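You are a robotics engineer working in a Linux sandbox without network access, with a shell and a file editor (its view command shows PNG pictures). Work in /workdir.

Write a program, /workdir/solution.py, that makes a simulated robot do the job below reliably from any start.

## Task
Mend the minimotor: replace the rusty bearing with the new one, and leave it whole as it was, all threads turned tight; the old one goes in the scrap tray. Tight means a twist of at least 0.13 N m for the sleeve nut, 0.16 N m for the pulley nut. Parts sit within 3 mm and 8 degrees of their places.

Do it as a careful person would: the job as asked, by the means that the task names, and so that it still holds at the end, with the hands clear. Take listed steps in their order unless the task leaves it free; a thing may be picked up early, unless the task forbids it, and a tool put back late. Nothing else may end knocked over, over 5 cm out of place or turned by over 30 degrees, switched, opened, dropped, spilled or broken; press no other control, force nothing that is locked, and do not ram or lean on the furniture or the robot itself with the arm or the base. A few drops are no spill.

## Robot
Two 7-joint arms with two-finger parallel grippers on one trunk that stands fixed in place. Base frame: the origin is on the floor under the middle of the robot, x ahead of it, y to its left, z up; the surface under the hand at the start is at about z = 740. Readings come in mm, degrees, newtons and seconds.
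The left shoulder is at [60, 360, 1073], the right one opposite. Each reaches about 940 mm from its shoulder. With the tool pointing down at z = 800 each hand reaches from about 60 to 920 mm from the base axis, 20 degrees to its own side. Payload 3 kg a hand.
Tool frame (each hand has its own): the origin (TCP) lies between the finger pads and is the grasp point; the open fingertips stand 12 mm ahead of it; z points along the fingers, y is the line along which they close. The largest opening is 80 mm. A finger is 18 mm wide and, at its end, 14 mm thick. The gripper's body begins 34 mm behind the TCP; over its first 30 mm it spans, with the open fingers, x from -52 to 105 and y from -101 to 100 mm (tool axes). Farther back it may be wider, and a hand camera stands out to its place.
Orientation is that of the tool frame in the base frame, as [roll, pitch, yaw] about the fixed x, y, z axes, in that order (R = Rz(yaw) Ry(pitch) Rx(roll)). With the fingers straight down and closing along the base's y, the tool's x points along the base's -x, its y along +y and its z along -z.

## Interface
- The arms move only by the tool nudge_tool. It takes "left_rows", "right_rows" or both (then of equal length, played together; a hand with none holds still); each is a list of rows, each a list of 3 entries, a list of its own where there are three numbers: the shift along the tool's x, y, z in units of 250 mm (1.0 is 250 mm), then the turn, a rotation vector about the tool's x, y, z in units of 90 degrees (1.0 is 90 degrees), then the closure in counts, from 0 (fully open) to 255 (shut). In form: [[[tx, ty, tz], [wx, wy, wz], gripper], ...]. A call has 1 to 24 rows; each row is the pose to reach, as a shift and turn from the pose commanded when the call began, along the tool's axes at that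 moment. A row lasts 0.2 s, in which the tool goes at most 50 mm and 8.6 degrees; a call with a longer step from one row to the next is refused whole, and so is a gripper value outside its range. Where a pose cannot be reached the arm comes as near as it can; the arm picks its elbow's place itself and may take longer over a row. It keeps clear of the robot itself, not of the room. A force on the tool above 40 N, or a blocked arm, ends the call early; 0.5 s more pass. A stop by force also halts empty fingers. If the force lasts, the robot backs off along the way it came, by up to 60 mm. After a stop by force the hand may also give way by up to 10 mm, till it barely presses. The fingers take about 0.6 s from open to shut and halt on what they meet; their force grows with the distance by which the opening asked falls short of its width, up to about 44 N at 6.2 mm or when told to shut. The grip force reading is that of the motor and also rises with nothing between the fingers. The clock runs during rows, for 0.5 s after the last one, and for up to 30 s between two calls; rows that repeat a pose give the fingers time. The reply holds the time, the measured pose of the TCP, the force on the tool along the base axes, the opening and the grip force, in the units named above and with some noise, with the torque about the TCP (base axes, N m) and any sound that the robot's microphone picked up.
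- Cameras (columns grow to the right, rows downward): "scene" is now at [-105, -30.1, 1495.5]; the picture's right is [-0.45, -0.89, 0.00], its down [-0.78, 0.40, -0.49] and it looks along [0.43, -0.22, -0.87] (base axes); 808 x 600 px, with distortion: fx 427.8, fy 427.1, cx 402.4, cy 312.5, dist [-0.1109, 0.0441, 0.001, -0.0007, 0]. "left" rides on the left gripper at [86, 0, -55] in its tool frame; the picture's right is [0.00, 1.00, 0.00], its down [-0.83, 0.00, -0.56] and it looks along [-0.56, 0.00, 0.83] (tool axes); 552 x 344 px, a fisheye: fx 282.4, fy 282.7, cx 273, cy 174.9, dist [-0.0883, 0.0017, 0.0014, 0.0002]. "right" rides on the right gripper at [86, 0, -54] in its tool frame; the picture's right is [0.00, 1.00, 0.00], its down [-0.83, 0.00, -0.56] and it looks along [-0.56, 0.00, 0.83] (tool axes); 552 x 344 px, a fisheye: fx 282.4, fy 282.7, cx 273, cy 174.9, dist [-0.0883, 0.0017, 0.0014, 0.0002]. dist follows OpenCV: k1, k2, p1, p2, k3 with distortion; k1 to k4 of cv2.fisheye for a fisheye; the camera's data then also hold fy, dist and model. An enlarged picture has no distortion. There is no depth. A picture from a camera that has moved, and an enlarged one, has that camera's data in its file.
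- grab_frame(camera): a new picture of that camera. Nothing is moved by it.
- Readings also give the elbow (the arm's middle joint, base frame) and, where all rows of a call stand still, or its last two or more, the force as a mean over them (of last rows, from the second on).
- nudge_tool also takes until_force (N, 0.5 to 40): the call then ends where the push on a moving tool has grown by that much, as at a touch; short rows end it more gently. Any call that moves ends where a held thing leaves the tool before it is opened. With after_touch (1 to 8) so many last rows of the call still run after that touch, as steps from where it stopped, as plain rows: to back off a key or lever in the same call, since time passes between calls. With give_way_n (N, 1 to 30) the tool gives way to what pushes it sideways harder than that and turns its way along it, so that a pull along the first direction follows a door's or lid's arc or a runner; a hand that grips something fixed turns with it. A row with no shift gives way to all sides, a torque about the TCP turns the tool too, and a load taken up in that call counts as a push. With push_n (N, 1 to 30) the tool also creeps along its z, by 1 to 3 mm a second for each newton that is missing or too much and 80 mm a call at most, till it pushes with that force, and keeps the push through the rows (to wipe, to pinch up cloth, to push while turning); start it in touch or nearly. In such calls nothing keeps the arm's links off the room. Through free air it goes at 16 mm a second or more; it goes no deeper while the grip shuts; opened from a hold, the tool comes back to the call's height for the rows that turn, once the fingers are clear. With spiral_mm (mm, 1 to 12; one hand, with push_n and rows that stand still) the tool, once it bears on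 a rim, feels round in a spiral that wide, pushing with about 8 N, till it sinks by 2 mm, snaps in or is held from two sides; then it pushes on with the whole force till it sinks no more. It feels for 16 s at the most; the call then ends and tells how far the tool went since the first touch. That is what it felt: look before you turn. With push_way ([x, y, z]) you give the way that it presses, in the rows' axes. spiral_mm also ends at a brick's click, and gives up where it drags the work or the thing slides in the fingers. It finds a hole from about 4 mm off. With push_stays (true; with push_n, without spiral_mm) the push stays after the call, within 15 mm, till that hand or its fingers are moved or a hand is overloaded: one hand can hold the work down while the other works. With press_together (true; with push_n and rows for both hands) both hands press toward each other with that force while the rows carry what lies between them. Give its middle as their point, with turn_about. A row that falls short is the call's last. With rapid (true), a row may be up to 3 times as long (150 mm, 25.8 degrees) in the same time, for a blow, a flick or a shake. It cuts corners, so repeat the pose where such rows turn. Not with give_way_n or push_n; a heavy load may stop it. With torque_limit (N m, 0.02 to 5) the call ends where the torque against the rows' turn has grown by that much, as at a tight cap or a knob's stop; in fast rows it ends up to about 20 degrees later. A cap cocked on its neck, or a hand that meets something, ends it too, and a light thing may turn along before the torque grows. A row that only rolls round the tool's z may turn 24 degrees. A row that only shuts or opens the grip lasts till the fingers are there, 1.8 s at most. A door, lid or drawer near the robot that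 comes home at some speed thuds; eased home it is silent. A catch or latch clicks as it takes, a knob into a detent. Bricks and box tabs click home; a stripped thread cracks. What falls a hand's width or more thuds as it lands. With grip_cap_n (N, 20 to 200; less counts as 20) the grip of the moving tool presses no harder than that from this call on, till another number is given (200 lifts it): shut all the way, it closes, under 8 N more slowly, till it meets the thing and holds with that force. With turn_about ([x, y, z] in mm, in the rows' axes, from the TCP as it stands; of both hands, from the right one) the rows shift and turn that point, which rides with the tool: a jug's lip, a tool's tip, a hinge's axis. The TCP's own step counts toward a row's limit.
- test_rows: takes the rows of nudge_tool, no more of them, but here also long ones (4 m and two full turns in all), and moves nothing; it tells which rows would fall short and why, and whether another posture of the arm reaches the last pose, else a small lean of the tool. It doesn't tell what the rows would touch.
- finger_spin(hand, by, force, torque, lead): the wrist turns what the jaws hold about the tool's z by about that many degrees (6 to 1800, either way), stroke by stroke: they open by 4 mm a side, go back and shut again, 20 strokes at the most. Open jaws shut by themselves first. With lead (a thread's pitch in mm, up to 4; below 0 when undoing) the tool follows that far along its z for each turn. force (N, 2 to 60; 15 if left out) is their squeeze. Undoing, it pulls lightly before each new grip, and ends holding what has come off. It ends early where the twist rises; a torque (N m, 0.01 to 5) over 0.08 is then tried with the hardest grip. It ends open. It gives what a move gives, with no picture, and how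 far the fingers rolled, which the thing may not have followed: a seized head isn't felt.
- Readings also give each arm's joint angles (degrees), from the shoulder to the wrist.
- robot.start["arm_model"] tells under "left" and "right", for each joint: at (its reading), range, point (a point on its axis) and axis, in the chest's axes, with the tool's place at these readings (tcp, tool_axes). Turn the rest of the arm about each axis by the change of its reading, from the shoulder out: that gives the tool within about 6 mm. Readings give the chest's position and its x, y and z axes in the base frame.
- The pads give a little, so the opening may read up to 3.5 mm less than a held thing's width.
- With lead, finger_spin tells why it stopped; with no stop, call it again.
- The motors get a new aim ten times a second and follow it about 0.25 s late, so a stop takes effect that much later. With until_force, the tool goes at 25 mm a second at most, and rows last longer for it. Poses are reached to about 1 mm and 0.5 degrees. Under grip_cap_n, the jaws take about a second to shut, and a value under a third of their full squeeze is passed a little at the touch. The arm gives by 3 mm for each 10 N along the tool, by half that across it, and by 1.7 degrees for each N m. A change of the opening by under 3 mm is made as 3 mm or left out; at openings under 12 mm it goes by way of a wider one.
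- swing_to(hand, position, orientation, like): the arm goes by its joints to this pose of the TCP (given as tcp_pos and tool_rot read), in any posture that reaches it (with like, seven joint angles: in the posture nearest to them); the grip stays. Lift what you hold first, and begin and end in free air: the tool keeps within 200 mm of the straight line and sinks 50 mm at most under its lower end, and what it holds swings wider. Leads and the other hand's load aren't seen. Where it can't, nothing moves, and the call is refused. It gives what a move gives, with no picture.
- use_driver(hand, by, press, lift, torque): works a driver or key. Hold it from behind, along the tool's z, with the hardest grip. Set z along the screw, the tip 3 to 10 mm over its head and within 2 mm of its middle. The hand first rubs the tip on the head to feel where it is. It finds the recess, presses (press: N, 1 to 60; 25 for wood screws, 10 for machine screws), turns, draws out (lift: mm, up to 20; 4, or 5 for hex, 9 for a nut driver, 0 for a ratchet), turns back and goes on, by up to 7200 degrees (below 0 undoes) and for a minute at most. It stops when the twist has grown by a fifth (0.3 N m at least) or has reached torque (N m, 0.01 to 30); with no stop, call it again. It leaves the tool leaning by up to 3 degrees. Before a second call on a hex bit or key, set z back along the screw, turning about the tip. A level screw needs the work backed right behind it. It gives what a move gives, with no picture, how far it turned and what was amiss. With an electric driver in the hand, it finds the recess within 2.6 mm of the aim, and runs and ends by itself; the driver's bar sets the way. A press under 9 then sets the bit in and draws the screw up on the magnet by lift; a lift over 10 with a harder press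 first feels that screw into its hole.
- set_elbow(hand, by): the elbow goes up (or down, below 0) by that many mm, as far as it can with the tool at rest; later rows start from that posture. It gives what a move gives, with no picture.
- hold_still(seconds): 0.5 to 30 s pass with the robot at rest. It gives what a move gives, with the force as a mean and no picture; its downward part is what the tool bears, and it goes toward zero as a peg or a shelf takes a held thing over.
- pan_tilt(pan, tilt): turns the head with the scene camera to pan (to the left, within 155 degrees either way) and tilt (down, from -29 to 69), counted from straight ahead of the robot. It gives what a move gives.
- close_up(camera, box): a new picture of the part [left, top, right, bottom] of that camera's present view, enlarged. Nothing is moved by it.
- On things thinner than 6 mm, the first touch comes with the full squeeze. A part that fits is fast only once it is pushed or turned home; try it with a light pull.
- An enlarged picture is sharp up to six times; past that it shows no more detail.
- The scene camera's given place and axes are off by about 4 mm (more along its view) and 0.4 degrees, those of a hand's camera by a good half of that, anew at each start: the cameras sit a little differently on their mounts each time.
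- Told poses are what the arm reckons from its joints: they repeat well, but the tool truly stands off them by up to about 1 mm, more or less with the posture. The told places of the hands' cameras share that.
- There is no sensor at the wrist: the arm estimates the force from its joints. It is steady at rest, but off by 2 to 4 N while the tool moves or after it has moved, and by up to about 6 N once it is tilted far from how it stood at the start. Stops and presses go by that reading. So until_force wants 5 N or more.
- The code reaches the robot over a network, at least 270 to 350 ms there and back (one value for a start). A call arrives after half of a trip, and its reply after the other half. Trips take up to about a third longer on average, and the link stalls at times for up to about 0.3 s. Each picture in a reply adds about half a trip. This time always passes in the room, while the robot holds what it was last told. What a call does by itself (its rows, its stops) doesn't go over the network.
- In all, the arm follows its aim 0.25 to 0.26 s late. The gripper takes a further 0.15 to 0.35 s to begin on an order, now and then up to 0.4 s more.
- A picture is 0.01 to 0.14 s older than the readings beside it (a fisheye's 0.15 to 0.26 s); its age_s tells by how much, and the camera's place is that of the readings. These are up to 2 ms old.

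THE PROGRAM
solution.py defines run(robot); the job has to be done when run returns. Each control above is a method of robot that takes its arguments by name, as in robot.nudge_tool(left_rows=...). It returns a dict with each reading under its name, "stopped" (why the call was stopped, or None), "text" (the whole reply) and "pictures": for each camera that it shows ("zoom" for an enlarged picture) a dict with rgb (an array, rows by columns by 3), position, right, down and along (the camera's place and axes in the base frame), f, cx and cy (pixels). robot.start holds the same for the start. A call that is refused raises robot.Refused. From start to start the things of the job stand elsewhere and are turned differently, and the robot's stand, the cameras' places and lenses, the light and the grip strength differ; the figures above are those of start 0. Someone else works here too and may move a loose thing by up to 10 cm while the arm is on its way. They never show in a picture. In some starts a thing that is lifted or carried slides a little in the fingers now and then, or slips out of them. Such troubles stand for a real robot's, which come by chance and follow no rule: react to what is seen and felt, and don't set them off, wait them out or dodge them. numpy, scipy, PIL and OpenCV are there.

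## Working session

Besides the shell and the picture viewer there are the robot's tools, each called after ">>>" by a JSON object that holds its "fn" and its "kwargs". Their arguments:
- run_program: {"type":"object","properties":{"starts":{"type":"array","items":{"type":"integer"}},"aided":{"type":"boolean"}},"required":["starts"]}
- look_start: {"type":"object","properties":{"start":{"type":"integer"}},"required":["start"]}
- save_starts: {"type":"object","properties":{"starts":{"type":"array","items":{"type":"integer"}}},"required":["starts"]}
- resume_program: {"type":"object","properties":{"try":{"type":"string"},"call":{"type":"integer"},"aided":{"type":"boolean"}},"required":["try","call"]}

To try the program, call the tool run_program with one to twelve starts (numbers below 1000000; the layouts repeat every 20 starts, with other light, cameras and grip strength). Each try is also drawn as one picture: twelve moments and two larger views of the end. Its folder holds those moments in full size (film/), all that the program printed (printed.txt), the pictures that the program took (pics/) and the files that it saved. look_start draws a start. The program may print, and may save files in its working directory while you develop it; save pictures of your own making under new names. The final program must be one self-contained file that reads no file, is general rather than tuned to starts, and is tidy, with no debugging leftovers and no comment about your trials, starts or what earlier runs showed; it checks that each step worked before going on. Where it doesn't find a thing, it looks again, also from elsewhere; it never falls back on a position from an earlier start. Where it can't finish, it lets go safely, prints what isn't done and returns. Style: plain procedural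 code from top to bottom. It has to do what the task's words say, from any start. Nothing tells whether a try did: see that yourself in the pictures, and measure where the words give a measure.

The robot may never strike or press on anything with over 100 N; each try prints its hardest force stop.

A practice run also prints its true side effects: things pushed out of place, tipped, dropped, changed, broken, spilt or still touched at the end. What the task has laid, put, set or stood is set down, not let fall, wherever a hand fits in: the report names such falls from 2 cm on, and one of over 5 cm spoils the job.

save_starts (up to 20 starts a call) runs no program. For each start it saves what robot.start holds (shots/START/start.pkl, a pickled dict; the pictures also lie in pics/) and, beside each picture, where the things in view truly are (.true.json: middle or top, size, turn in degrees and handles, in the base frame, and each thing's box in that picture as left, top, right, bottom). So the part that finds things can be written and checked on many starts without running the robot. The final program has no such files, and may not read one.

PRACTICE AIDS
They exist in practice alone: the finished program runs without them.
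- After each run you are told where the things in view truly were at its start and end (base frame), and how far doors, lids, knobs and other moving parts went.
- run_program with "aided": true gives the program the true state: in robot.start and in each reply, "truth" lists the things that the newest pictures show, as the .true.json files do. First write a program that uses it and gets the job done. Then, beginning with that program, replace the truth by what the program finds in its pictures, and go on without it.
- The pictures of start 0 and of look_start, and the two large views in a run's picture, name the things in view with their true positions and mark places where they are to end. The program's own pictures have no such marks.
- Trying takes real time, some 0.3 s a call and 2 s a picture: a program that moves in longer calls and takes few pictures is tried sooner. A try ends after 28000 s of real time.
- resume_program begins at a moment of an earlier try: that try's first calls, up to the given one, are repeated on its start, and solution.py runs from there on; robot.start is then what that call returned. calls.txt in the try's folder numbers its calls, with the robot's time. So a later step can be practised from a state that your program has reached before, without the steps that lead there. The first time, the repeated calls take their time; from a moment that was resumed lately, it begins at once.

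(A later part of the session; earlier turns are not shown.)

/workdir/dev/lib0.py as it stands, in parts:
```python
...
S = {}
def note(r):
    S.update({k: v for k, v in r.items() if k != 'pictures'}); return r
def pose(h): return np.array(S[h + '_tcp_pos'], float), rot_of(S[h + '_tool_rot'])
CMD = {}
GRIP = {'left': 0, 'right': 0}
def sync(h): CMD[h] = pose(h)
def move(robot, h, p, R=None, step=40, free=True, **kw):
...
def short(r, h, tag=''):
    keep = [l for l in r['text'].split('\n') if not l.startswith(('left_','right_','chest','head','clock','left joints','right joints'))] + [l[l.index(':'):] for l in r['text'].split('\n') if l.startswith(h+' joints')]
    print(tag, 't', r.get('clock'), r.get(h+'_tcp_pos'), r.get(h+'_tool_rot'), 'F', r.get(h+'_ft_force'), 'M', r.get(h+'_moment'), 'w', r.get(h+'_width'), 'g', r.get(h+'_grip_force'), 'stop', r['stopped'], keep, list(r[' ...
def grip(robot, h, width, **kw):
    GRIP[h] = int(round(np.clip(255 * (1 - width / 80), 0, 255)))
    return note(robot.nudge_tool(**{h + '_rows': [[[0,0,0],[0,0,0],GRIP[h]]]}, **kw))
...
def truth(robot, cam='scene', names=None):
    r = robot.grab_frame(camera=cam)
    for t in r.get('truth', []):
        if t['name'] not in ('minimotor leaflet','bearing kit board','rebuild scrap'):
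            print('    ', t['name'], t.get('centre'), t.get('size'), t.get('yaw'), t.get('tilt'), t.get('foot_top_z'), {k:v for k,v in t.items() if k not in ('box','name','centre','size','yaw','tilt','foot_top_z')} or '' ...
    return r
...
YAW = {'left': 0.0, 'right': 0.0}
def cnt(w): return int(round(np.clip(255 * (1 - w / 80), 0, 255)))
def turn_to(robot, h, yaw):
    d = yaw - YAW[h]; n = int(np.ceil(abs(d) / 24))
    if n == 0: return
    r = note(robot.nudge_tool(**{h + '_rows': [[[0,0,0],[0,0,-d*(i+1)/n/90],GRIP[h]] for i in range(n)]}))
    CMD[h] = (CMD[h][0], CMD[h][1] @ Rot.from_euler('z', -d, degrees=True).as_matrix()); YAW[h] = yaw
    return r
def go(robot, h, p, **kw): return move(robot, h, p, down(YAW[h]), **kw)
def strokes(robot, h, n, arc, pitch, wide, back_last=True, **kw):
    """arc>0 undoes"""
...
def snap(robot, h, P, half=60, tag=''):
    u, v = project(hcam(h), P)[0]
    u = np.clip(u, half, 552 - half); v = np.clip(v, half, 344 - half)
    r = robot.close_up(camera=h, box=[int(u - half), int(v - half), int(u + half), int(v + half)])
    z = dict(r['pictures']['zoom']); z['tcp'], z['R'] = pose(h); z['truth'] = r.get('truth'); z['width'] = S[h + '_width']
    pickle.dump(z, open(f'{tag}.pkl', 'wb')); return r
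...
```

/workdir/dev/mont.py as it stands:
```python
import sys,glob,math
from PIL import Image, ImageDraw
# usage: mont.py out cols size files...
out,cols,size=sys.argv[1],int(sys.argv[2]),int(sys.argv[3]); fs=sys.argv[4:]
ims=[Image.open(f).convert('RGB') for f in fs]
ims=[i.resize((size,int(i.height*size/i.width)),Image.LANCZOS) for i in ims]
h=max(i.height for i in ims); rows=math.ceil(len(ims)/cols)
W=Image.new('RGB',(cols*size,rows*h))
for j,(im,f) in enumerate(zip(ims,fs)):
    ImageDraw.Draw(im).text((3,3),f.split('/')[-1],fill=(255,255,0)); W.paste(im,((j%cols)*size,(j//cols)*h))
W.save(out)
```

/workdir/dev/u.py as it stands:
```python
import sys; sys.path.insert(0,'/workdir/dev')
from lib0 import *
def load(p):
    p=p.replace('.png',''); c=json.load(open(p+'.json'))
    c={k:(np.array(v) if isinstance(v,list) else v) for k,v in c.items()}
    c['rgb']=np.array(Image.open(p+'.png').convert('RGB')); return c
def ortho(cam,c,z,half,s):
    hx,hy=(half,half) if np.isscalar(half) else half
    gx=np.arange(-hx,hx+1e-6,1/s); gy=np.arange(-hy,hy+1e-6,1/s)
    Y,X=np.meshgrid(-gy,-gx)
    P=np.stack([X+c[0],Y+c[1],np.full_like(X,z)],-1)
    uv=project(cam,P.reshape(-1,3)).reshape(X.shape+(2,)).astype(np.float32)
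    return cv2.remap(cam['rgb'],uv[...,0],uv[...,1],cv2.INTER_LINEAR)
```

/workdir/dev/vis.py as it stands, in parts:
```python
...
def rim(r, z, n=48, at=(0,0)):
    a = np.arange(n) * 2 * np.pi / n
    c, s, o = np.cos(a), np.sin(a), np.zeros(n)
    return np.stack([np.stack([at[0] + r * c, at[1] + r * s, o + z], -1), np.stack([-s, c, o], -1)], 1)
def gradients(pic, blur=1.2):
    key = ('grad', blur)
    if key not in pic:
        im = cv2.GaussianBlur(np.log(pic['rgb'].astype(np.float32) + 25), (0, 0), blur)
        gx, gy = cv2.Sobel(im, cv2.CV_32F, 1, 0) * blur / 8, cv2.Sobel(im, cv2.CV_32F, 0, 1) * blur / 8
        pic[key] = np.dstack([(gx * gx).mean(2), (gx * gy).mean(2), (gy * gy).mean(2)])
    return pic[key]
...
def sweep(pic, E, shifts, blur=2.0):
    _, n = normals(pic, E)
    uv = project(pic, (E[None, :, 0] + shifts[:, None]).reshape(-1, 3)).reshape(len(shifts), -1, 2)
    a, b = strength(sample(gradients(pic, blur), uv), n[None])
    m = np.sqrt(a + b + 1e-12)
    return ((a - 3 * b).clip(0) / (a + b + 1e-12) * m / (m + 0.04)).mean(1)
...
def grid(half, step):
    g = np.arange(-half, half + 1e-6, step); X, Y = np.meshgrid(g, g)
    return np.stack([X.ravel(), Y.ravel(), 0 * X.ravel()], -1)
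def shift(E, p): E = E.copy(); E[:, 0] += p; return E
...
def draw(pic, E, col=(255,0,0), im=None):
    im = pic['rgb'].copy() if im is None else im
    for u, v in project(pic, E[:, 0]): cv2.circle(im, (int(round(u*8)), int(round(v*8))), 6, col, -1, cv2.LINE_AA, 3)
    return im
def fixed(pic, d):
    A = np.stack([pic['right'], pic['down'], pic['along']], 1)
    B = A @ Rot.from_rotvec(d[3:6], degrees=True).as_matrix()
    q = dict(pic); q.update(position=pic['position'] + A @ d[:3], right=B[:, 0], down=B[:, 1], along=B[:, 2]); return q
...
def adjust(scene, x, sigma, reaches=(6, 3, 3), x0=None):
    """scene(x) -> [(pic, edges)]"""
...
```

View /workdir/view/a.png

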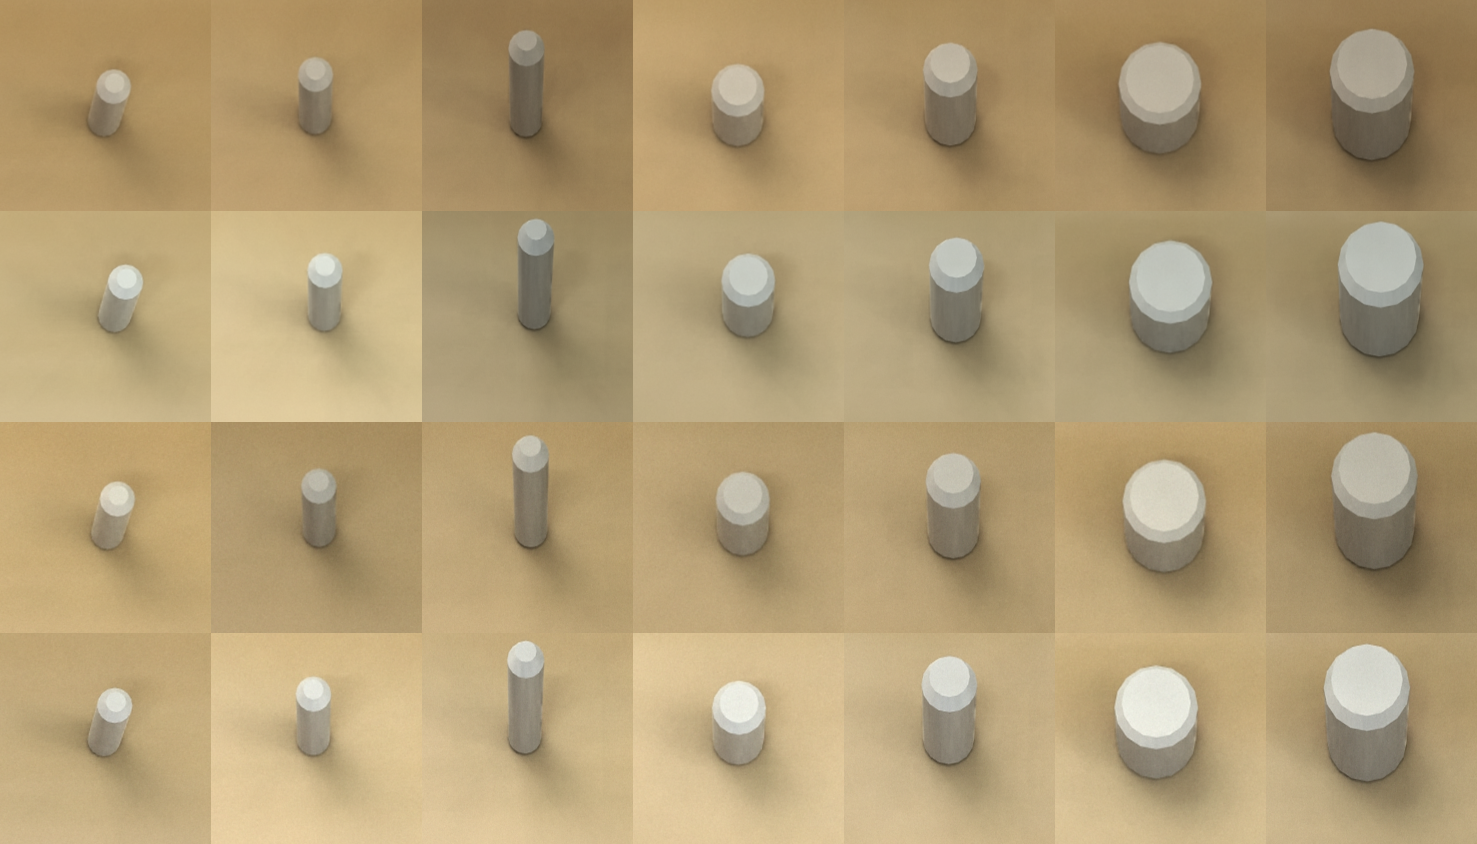

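```bash
cd /workdir; tail -4 runs/011_start0/calls.txt
cat >> dev/lib0.py <<'E'
import sys
def begin(robot):
    sys.stdout = open('log.txt', 'w', buffering=1)
    note(robot.start)
    if 'left_tcp_pos' not in S: note(robot.hold_still(seconds=0.5))
    for h in ('left', 'right'):
        sync(h); y = S[h + '_tool_rot'][2] - 180
        YAW[h] = (y + 255) % 360 - 255
        GRIP[h] = 255 if S[h + '_grip_force'] > 10 else cnt(S[h + '_width'])
def up(robot, h, dz, step=10, **kw):
    r = move(robot, h, CMD[h][0] + [0,0,dz], step=step, **kw); short(r, h, f'up {dz}'); return r
E
cat dev/lib0.py > solution.py; cat >> solution.py <<'E'

def run(robot):
    begin(robot); h='left'
    M = np.array([453.5,-4.75,0]); at = lambda x,y,z: M + [x,y,z]
    up(robot,h,25); turn_to(robot,h,0)
    snap(robot,h,pose(h)[0],70,'held_pnut')
    go(robot,h,at(-99,240,980)); go(robot,h,at(-99,240,800))
    snap(robot,h,pose(h)[0]-[0,0,15],70,'held_pnut_peg')
    go(robot,h,at(-99,240,782)); up(robot,h,-14,step=3,until_force=6)
    short(grip(robot,h,45),h); up(robot,h,25); snap(robot,h,at(-99,240,765),60,'pnut_parked'); truth(robot,h,['pulley'])
    go(robot,h,at(-99,240,980)); go(robot,h,at(0,0,965)); snap(robot,h,at(0,0,900),100,'pulley_on')
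    short(grip(robot,h,75),h)
    short(go(robot,h,at(0,0,913)),h); short(grip(robot,h,0),h); snap(robot,h,pose(h)[0],100,'held_pulley0')
    up(robot,h,45,step=5); snap(robot,h,pose(h)[0]-[0,0,15],110,'held_pulley'); truth(robot,h,['pulley','collar'])
    go(robot,h,at(-20,280,960)); go(robot,h,at(-20,280,780)); up(robot,h,-12,step=3,until_force=6)
    short(grip(robot,h,75),h); up(robot,h,35); snap(robot,h,at(-20,280,770),80,'pulley_parked'); truth(robot,h,['pulley'])
    go(robot,h,at(-20,280,980)); go(robot,h,at(0,0,965)); snap(robot,h,at(0,0,900),100,'collar_on'); truth(robot,h)
    turn_to(robot,h,-90); snap(robot,h,at(0,0,900),100,'collar_on2')
E
```

```text
47 96.3 s nudge_tool
48 96.7 s grab_frame
49 97.9 s nudge_tool
50 98.2 s grab_frame
```

>>> {"fn": "resume_program", "kwargs": {"try": "011_start0", "call": 49, "aided": true}}

```text
start 0: the program ran to its end; ended at 143 s after 35 calls; force stops 1, the hardest at 40 N; side effects: none; picture: runs/012_start0/film.png
truly, at the start (base frame, mm): end shield middle [455.0, -5.0, 871.0], turned -90.0 degrees; drive pulley middle [455.0, -5.0, 911.0], turned -90.0 degrees; new bearing middle [338.0, -190.0, 763.0], turned 171.0 degrees; sleeve nut middle [455.0, 40.0, 885.0], turned -90.0 degrees; sleeve nut middle [455.0, -50.0, 885.0], turned -90.0 degrees; pulley nut middle [455.0, -5.0, 931.0], turned -90.0 degrees; rebuild scrap top [450.0, -260.0, 761.0], turned -90.0 degrees; minimotor leaflet middle [742.0, -201.0, 873.0], turned -96.0 degrees; minimotor body middle [467.0, -5.0, 846.0], turned -90.0 degrees; scrap tray middle [450.0, -260.0, 768.0], turned -90.0 degrees; bearing kit board middle [445.0, -5.0, 763.0], turned -90.0 degrees
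truly, at the end (base frame, mm): end shield middle [455.0, -5.0, 871.0], turned -90.0 degrees; shaft collar middle [455.0, -5.0, 893.0], turned -90.0 degrees; drive pulley middle [435.0, 275.0, 769.0], turned -90.0 degrees; new bearing middle [338.0, -190.0, 763.0], turned 171.0 degrees; sleeve nut middle [455.0, 40.0, 885.0], turned -90.0 degrees; sleeve nut middle [455.0, -50.0, 885.0], turned -90.0 degrees; pulley nut middle [353.0, 239.0, 768.0], turned 69.0 degrees; rebuild scrap top [450.0, -260.0, 761.0], turned -90.0 degrees; minimotor body middle [467.0, -5.0, 846.0], turned -90.0 degrees; bearing kit board middle [445.0, -5.0, 763.0], turned -90.0 degrees; scrap tray middle [450.0, -260.0, 768.0], turned -90.0 degrees; minimotor leaflet middle [742.0, -201.0, 873.0], turned -96.0 degrees
```

```bash
cd /workdir; cut -c1-200 runs/012*/log.txt; python3 dev/mont.py view/a.png 4 400 runs/012*/pics/*zoom.png; tail -3 runs/012*/calls.txt
```

```text
up 25 t 99.3 [454.5, -4.8, 974.1] [-179.9, -0.1, -130.2] F [0.7, -0.5, 0.1] M [-0.03, -0.01, -0.04] w 26.6 g 44.0 stop None [': [300.0, -20.0]'] []
up -14 t 108.5 [354.0, 236.0, 778.3] [179.9, 0.0, 180.0] F [1.1, 0.0, 3.5] M [-0.02, 0.03, -0.01] w 26.6 g 44.0 stop stopped in row 3 (left hand): the force on the tool changed by as much as was asked
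 t 109.9 [354.0, 236.0, 778.3] [179.9, 0.0, 180.0] F [1.0, -0.1, 3.2] M [0.0, 0.06, -0.01] w 44.6 g 0.1 stop None [': [280.0, -140.0]'] []
up 25 t 111.3 [354.3, 236.1, 802.8] [179.9, 0.1, -179.9] F [2.2, -0.3, 0.7] M [0.02, 0.14, -0.12] w 44.6 g 0.2 stop None [': [260.0, -140.0]'] []
     drive pulley [455.0, -5.0, 911.0] [56.0, 56.0, 24.0] -90.0 1 [899.0, 924.0] 
     pulley nut [353.0, 239.0, 768.0] [28.0, 28.0, 14.0] 69.0 38 [752.0, 785.0] 
 t 118.3 [453.6, -5.3, 965.0] [-179.8, -0.2, -179.9] F [0.6, -0.2, 2.2] M [-0.08, -0.06, 0.01] w 74.6 g 0.1 stop None [': [250.0, -70.0]'] []
 t 119.9 [453.4, -4.7, 913.9] [179.8, -0.5, -179.8] F [0.5, 1.1, 4.6] M [-0.12, 0.11, 0.02] w 74.4 g 0.1 stop stopped in row 2 (left hand): the force on the tool passed its limit at 40 N (the readings
 t 121.8 [453.5, -4.8, 914.0] [179.8, -0.5, -179.8] F [0.5, -0.9, 1.7] M [-0.02, 0.06, 0.09] w 55.7 g 44.1 stop None ['stops so far: 1, the hardest at 40 N', ': [290.0, -70.0]'] []
up 45 t 124.9 [453.0, -4.5, 958.6] [179.8, -0.6, -179.8] F [0.3, 1.3, -0.2] M [-0.1, -0.02, 0.01] w 55.7 g 44.1 stop None ['stops so far: 1, the hardest at 40 N', ': [250.0, -70.0]'] []
     shaft collar [455.0, -5.0, 893.0] [24.0, 24.0, 12.0] -90.0 1 [887.0, 900.0] 
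     drive pulley [455.0, -5.0, 956.0] [56.0, 56.0, 24.0] -90.0 1 [944.0, 969.0] 
     pulley nut [353.0, 239.0, 768.0] [28.0, 28.0, 14.0] 69.0 38 [752.0, 785.0] 
up -12 t 132.1 [433.7, 274.3, 771.7] [-179.9, -0.1, 179.9] F [0.8, -0.1, 1.8] M [-0.05, 0.08, 0.05] w 55.7 g 44.4 stop stopped in row 5 (left hand): the force on the tool changed by as much as was ask
 t 133.5 [433.8, 274.2, 771.9] [-179.9, -0.1, 179.9] F [0.4, -0.2, 1.8] M [-0.05, 0.02, -0.03] w 74.6 g 0.0 stop None ['stops so far: 1, the hardest at 40 N', ': [270.0, -150.0]'] []
up 35 t 135.2 [433.4, 274.5, 805.6] [-179.9, -0.1, 179.9] F [3.1, -1.5, 0.8] M [-0.02, 0.26, -0.07] w 74.6 g 0.1 stop None ['stops so far: 1, the hardest at 40 N', ': [270.0, -150.0]'] []
     drive pulley [435.0, 275.0, 769.0] [56.0, 56.0, 24.0] -90.0 0 [757.0, 781.0] 
     pulley nut [353.0, 239.0, 768.0] [28.0, 28.0, 14.0] 69.0 38 [752.0, 785.0] 
     end shield [455.0, -5.0, 871.0] [112.0, 112.0, 32.0] -90.0 0 [855.0, 887.0] 
     shaft collar [455.0, -5.0, 893.0] [24.0, 24.0, 12.0] -90.0 1 [887.0, 900.0] 
     drive pulley [435.0, 275.0, 769.0] [56.0, 56.0, 24.0] -90.0 0 [757.0, 781.0] 
     new bearing [338.0, -190.0, 763.0] [40.0, 40.0, 12.0] 171.0 0 [757.0, 769.0] 
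     sleeve nut [455.0, 40.0, 885.0] [20.0, 20.0, 32.0] -90.0 0 [869.0, 901.0] 
     sleeve nut [455.0, -50.0, 885.0] [20.0, 20.0, 32.0] -90.0 0 [869.0, 901.0] 
     pulley nut [353.0, 239.0, 768.0] [28.0, 28.0, 14.0] 69.0 38 [752.0, 785.0] 
     minimotor body [467.0, -5.0, 846.0] [112.0, 136.0, 179.0] -90.0 0 [757.0, 936.0] 
     scrap tray [450.0, -260.0, 768.0] [100.0, 120.0, 22.0] -90.0 0 [757.0, 779.0] 
82 141.1 s grab_frame
83 142.9 s nudge_tool
84 143.2 s close_up
```

View /workdir/view/a.png

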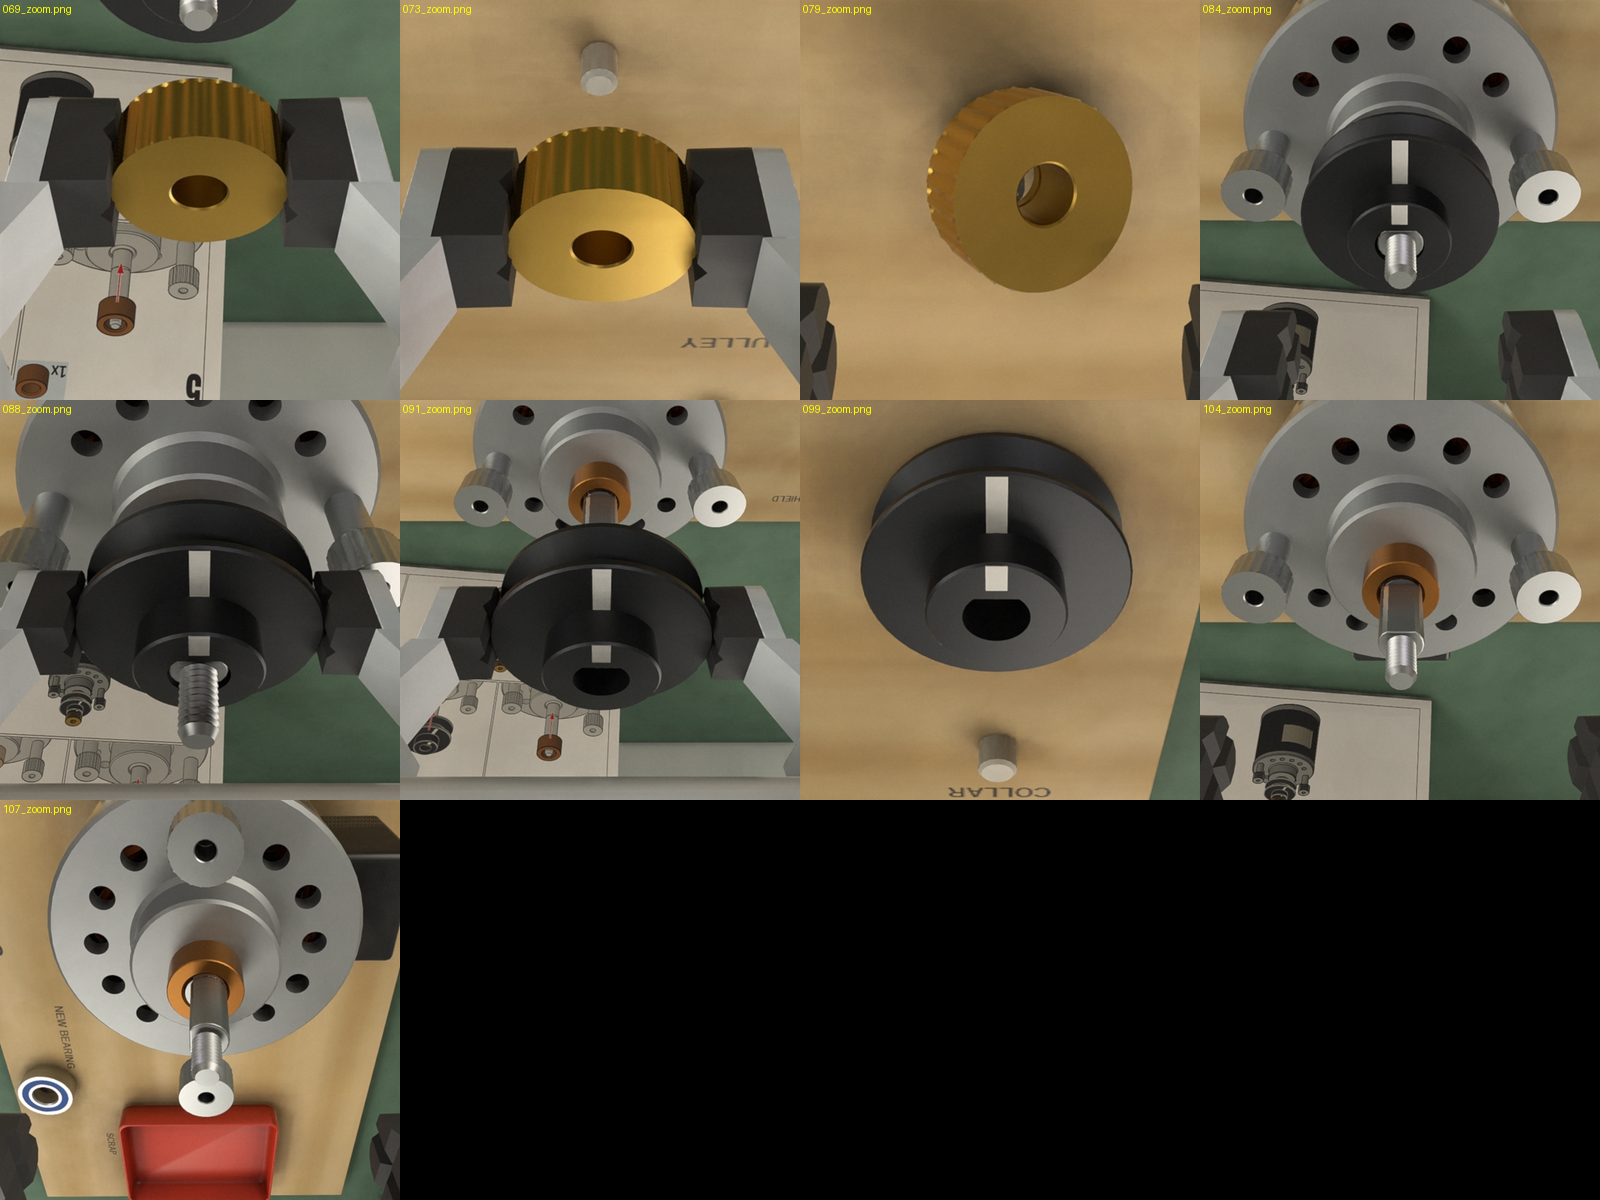

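```bash
cd /workdir
cat >> dev/vis.py <<'E'
def outline(shape, eye):
    """shape: closed (r,z) polygon; eye in part frame."""
    shape = np.array(shape, float)
    E = [rim(r, z, int(np.clip(6 * r, 20, 72))) for r, z in shape if r > 0]
    d, a = np.hypot(*eye[:2]), np.arctan2(eye[1], eye[0])
    for (r0, z0), (r1, z1) in zip(shape, shape[1:]):
        if r0 == r1 and z1 > z0 + 2 and d > r0 > 0:
            for b in a + np.arccos(r0 / d) * np.array([-1, 1]):
                E.append([[[r0 * np.cos(b), r0 * np.sin(b), z], [0, 0, 1]] for z in np.arange(z0 + .5, z1, 1.)])
    E = np.concatenate(E)
    k = 10; lo = shape[:, 1].min() - 1
    cut = np.zeros((int((np.ptp(shape[:, 1]) + 2) * k), int((shape[:, 0].max() + 1) * k)), np.uint8)
    cv2.fillPoly(cut, [np.round((shape - [0, lo]) * k).astype(np.int32)], 1)
    cut = cv2.erode(cut, np.ones((3, 3), np.uint8))
    ray = eye - E[:, 0]; ray /= np.linalg.norm(ray, axis=1, keepdims=True)
    Q = E[:, None, 0] + ray[:, None] * np.arange(.3, 70, .5)[None, :, None]
    i = np.clip((Q[..., 2] - lo) * k, 0, cut.shape[0] - 1).astype(int); j = np.clip(np.hypot(Q[..., 0], Q[..., 1]) * k, 0, cut.shape[1] - 1).astype(int)
    return E[~cut[i, j].any(1)]
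def locate(pics, shape, p, search=4, zs=(0,), sig=(5,5,.5)):
    p = np.array(p, float)
    Es = [outline(shape, c['position'] - p) for c in pics]
    for c in pics: gradients(c); gradients(c, 2.0)
    sh = np.concatenate([grid(search, .3) + [0,0,z] for z in zs]); sc = sum(sweep(c, shift(E, p), sh) for c, E in zip(pics, Es))
    p1 = p + sh[sc.argmax()]
    x, g = adjust(lambda q: [(c, shift(E, q)) for c, E in zip(pics, Es)], p1, sig, (4, 3), np.r_[p1[:2], p[2]])
    return x, sc.max() / len(pics), g, [shift(E, x) for E in Es]
def peg(r, h): return [(0,0),(r,0),(r,h-1),(r-1,h),(0,h)]
E
python3 - <<'E'
import sys; sys.path.insert(0,'/workdir/dev')
from vis import *
np.set_printoptions(precision=2, suppress=True, linewidth=200)
ims=[]
for s in (0,1,4,6):
    x=pickle.load(open(f'dev/cal{s}.pkl','rb'))
    L = lambda n: fixed(pickle.load(open(f'runs/011_start{s}/{n}.pkl', 'rb')),x)
    for k,(pg,r,h) in enumerate([((-94,130),2.2,12),((-94,182),2.2,12),((-99,240),3.6,8),((59,280),5.6,8)]):
        ps=[L(f'peg{k}{c}') for c in ('a' if k==0 else 'ab')]
        q,sc,g,Es=locate(ps,peg(r,h),np.r_[x[6:8]+pg,757],sig=(5,5,2 if k else .01))
        print(s,k,q-[x[6],x[7],757],round(sc,2),round(g,2))
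        if s==0: ims.append(draw(ps[-1],Es[-1])[100:400,126:426])
x=pickle.load(open(f'dev/cal0.pkl','rb'))
c=fixed(pickle.load(open('runs/012_start0/held_pnut_peg.pkl','rb')),x)
q,sc,g,E1=locate([c],peg(3.6,8),np.r_[x[6:8]+(-99,240),757]); print('peg',q,sc,g)
q,sc,g,E2=locate([c],[(4.4,0),(13.8,0),(13.8,14),(4.4,14)],c['tcp']+[0,0,-13],search=3,zs=np.arange(-2,2,.4),sig=(5,5,5)); print('nut',q,sc,g,c['tcp'])
Image.fromarray(np.hstack([np.vstack([np.hstack(ims[:2]),np.hstack(ims[2:])])[:552],draw(c,np.concatenate(E1+E2))])).save('view/a.png')
E
```

```text
0 0 [-92.67 129.97   0.  ] 0.46 0.49
0 1 [-92.08 181.95  -0.79] 0.38 0.47
0 2 [-98.84 239.74   0.97] 0.41 0.37
0 3 [ 60.98 279.77  -1.08] 0.43 0.49
1 0 [-91.84 129.98   0.  ] 0.44 0.4
1 1 [-92.04 182.29   0.59] 0.42 0.36
1 2 [-96.41 240.35  -0.84] 0.35 0.3
1 3 [ 61.15 280.08  -0.36] 0.48 0.36
4 0 [-92.07 129.99   0.  ] 0.43 0.5
4 1 [-91.84 181.87   0.03] 0.43 0.47
4 2 [-97.   239.76  -0.28] 0.42 0.66
4 3 [ 59.64 279.86   1.68] 0.43 0.51
6 0 [-92.03 129.79   0.  ] 0.48 0.51
6 1 [-92.27 182.01   0.6 ] 0.42 0.51
6 2 [-98.04 239.71   1.06] 0.41 0.68
6 3 [ 60.58 280.26  -0.01] 0.52 0.56
peg [355.33 235.22 757.01] 0.44005848554473714 0.7076923076923077
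nut [352.58 235.79 787.73] 0.5088688268252969 0.4591194968553459 [353.6 235.4 801.8]
```

View /workdir/view/a.png

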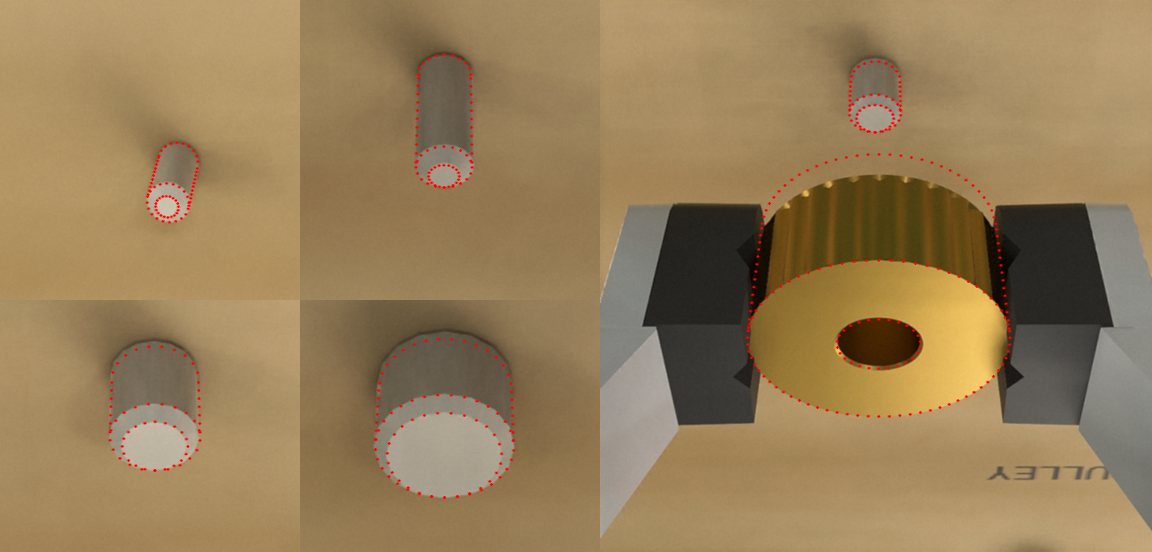

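```bash
cd /workdir
cat dev/lib0.py > solution.py; cat >> solution.py <<'E'

def run(robot):
    begin(robot); h='left'
    M = np.array([453.5,-4.75,0]); at = lambda x,y,z: M + [x,y,z]
    short(grip(robot,h,36),h)
    go(robot,h,at(0,0,915)); up(robot,h,-11,step=3,until_force=8); short(grip(robot,h,0),h); snap(robot,h,pose(h)[0]-[0,0,8],70,'held_collar0')
    up(robot,h,55,step=5); turn_to(robot,h,0); snap(robot,h,pose(h)[0]-[0,0,15],80,'held_collar'); truth(robot,h,['collar'])
    go(robot,h,at(60,280,960)); go(robot,h,at(60,280,800)); snap(robot,h,pose(h)[0]-[0,0,20],70,'held_collar_peg')
    go(robot,h,at(60,280,786)); up(robot,h,-14,step=3,until_force=6)
    short(grip(robot,h,40),h); up(robot,h,25); snap(robot,h,at(60,280,765),60,'collar_parked'); truth(robot,h,['collar'])
    go(robot,h,at(60,280,960)); go(robot,h,at(0,45,960)); turn_to(robot,h,-90); snap(robot,h,at(0,45,895),80,'sleeve_on')
    turn_to(robot,h,-150); grip(robot,h,29)
    go(robot,h,at(0,45,915)); up(robot,h,-10.5,step=3,until_force=8); snap(robot,h,at(0,45,895),80,'sleeve_on2')
    for i in range(3):
        strokes(robot,h,2,120,0.9,29); truth(robot,h,['sleeve'])
    for i in range(6):
        strokes(robot,h,2,120,0.9,29); truth(robot,h,['sleeve'])
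E
```

```text
(no output)
```

>>> {"fn": "resume_program", "kwargs": {"try": "012_start0", "call": 83, "aided": true}}

```text
start 0: the program ran to its end; ended at 255 s after 45 calls; force stops 1, the hardest at 40 N; side effects: none; picture: runs/013_start0/film.png
truly, at the start (base frame, mm): end shield middle [455.0, -5.0, 871.0], turned -90.0 degrees; drive pulley middle [455.0, -5.0, 911.0], turned -90.0 degrees; new bearing middle [338.0, -190.0, 763.0], turned 171.0 degrees; sleeve nut middle [455.0, 40.0, 885.0], turned -90.0 degrees; sleeve nut middle [455.0, -50.0, 885.0], turned -90.0 degrees; pulley nut middle [455.0, -5.0, 931.0], turned -90.0 degrees; rebuild scrap top [450.0, -260.0, 761.0], turned -90.0 degrees; minimotor leaflet middle [742.0, -201.0, 873.0], turned -96.0 degrees; minimotor body middle [467.0, -5.0, 846.0], turned -90.0 degrees; scrap tray middle [450.0, -260.0, 768.0], turned -90.0 degrees; bearing kit board middle [445.0, -5.0, 763.0], turned -90.0 degrees
truly, at the end (base frame, mm): end shield middle [455.0, -4.0, 871.0], turned -90.0 degrees; shaft collar middle [514.0, 275.0, 763.0], turned -2.0 degrees; drive pulley middle [435.0, 275.0, 769.0], turned -90.0 degrees; new bearing middle [338.0, -190.0, 763.0], turned 171.0 degrees; sleeve nut middle [454.0, 41.0, 890.0], turned -77.0 degrees; sleeve nut middle [455.0, -49.0, 885.0], turned -89.0 degrees; pulley nut middle [352.0, 238.0, 768.0], turned 70.0 degrees; rebuild scrap top [450.0, -260.0, 761.0], turned -90.0 degrees; minimotor body middle [467.0, -4.0, 846.0], turned -90.0 degrees; bearing kit board middle [445.0, -5.0, 763.0], turned -90.0 degrees; scrap tray middle [450.0, -260.0, 768.0], turned -90.0 degrees; minimotor leaflet middle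 [742.0, -201.0, 873.0], turned -96.0 degrees
```

```bash
cd /workdir; grep -v -- '-50.0, 885' runs/013*/log.txt | sed "s/'stops so far[^']*', //" | cut -c1-180; python3 dev/mont.py view/a.png 3 400 runs/013*/pics/*zoom.png; tail -3 runs/013*/calls.txt
```

```text
 t 144.3 [453.7, -4.8, 964.9] [179.7, -0.1, 90.0] F [0.9, 0.2, 1.5] M [-0.16, 0.06, 0.02] w 35.8 g 0.1 stop None [': [160.0, -160.0]'] []
up -11 t 147.2 [453.4, -4.8, 904.5] [-180.0, 0.3, 90.0] F [0.9, -1.4, 2.5] M [0.19, 0.04, 0.0] w 35.8 g 0.0 stop None [': [200.0, -170.0]'] []
 t 148.7 [454.1, -5.0, 904.8] [-180.0, 0.3, 90.0] F [2.6, -0.9, 2.7] M [0.07, -0.08, -0.1] w 22.9 g 44.1 stop None [': [200.0, -170.0]'] []
up 55 t 152.2 [453.9, -4.7, 960.0] [-180.0, 0.3, 90.0] F [1.5, -0.4, 2.0] M [0.05, 0.11, 0.02] w 22.9 g 43.9 stop None [': [200.0, -160.0]'] []
     shaft collar [454.0, -5.0, 948.0] [24.0, 24.0, 12.0] -1.0 1 [942.0, 955.0] 
up -14 t 164.9 [513.8, 274.7, 774.2] [-179.9, -0.1, 179.8] F [0.6, -0.2, 4.2] M [-0.15, -0.07, 0.01] w 22.9 g 43.7 stop stopped in row 5 (left hand): the force on the tool changed 
 t 166.1 [512.8, 275.4, 774.1] [-179.9, -0.1, 179.8] F [0.5, 0.3, 2.4] M [-0.22, -0.02, -0.01] w 39.8 g 0.1 stop None [': [270.0, -150.0]'] []
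up 25 t 167.5 [512.8, 275.9, 799.1] [-179.9, 0.0, 179.9] F [1.1, -0.3, 0.6] M [-0.01, 0.06, -0.03] w 39.8 g 0.1 stop None [': [260.0, -150.0]'] []
     shaft collar [514.0, 275.0, 763.0] [24.0, 24.0, 12.0] -2.0 0 [757.0, 769.0] 
up -10.5 t 181.0 [453.5, 40.3, 904.1] [-180.0, -0.1, 30.0] F [1.1, -1.0, 3.9] M [0.04, 0.19, -0.05] w 28.9 g 0.1 stop None [': [100.0, -230.0]'] []
strokes t 188.9 [453.8, 40.6, 904.6] [-179.9, 0.0, 29.5] F [1.8, 0.5, 0.8] M [-0.08, 0.1, -0.04] w 28.9 g 0.0 stop None [': [100.0, -230.0]'] []
     sleeve nut [455.0, 40.0, 885.0] [20.0, 20.0, 32.0] 151.0 0 [869.0, 901.0] 
strokes t 197.0 [453.7, 40.4, 904.9] [-179.8, 0.0, 29.7] F [0.8, -0.2, 1.3] M [0.04, 0.0, -0.1] w 28.9 g 0.0 stop None [': [100.0, -230.0]'] []
     sleeve nut [455.0, 41.0, 886.0] [20.0, 20.0, 32.0] 33.0 0 [870.0, 902.0] 
     sleeve nut [455.0, -49.0, 885.0] [20.0, 20.0, 32.0] -90.0 0 [869.0, 901.0] 
strokes t 205.2 [453.5, 40.4, 905.4] [-179.9, 0.1, 29.7] F [-0.2, -0.3, 2.4] M [0.0, 0.04, 0.12] w 28.9 g 0.1 stop None [': [100.0, -230.0]'] []
     sleeve nut [455.0, 41.0, 887.0] [20.0, 20.0, 32.0] -85.0 0 [871.0, 903.0] 
     sleeve nut [455.0, -49.0, 885.0] [20.0, 20.0, 32.0] -90.0 0 [869.0, 901.0] 
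strokes t 212.8 [453.6, 40.4, 906.6] [-179.9, -0.1, 29.6] F [1.1, -0.5, 2.0] M [0.04, 0.09, -0.05] w 28.9 g 0.0 stop None [': [100.0, -230.0]'] []
     sleeve nut [455.0, 41.0, 887.0] [20.0, 20.0, 32.0] 154.0 0 [871.0, 903.0] 
     sleeve nut [455.0, -49.0, 885.0] [20.0, 20.0, 32.0] -90.0 0 [869.0, 901.0] 
strokes t 220.7 [453.4, 40.1, 906.9] [-179.9, 0.1, 29.4] F [0.6, 0.8, 2.5] M [-0.12, 0.04, 0.04] w 28.8 g 0.1 stop None [': [100.0, -230.0]'] []
     sleeve nut [455.0, 41.0, 888.0] [20.0, 20.0, 32.0] 36.0 0 [872.0, 904.0] 
     sleeve nut [455.0, -49.0, 885.0] [20.0, 20.0, 32.0] -90.0 0 [869.0, 901.0] 
strokes t 229.1 [453.4, 40.2, 907.7] [-179.8, 0.0, 29.4] F [1.0, 0.8, 2.2] M [-0.21, 0.01, -0.03] w 28.7 g 0.1 stop None [': [100.0, -230.0]'] []
     sleeve nut [455.0, 41.0, 888.0] [20.0, 20.0, 32.0] -82.0 0 [872.0, 904.0] 
     sleeve nut [455.0, -49.0, 885.0] [20.0, 20.0, 32.0] -89.0 0 [869.0, 901.0] 
strokes t 237.2 [453.7, 40.5, 908.5] [-179.9, -0.1, 29.7] F [1.7, -1.0, 1.5] M [0.09, 0.08, -0.07] w 28.6 g 0.1 stop None [': [100.0, -230.0]'] []
     sleeve nut [455.0, 41.0, 889.0] [20.0, 20.0, 32.0] 160.0 0 [873.0, 905.0] 
     sleeve nut [455.0, -49.0, 885.0] [20.0, 20.0, 32.0] -89.0 0 [869.0, 901.0] 
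strokes t 246.1 [453.5, 40.3, 908.5] [-179.7, -0.2, 29.3] F [0.0, 0.6, 2.2] M [-0.16, 0.01, -0.1] w 28.7 g 0.0 stop None [': [100.0, -230.0]'] []
     sleeve nut [455.0, 41.0, 889.0] [20.0, 20.0, 32.0] 42.0 0 [873.0, 905.0] 
     sleeve nut [455.0, -49.0, 885.0] [20.0, 20.0, 32.0] -89.0 0 [869.0, 901.0] 
strokes t 254.5 [453.4, 39.9, 909.9] [-179.9, 0.2, 29.6] F [1.8, 1.1, 2.1] M [-0.17, 0.13, -0.09] w 28.6 g 0.1 stop None [': [100.0, -230.0]'] []
     sleeve nut [454.0, 41.0, 890.0] [20.0, 20.0, 32.0] -77.0 0 [874.0, 906.0] 
     sleeve nut [455.0, -49.0, 885.0] [20.0, 20.0, 32.0] -89.0 0 [869.0, 901.0] 
126 246.4 s grab_frame
127 254.5 s nudge_tool
128 254.9 s grab_frame
```

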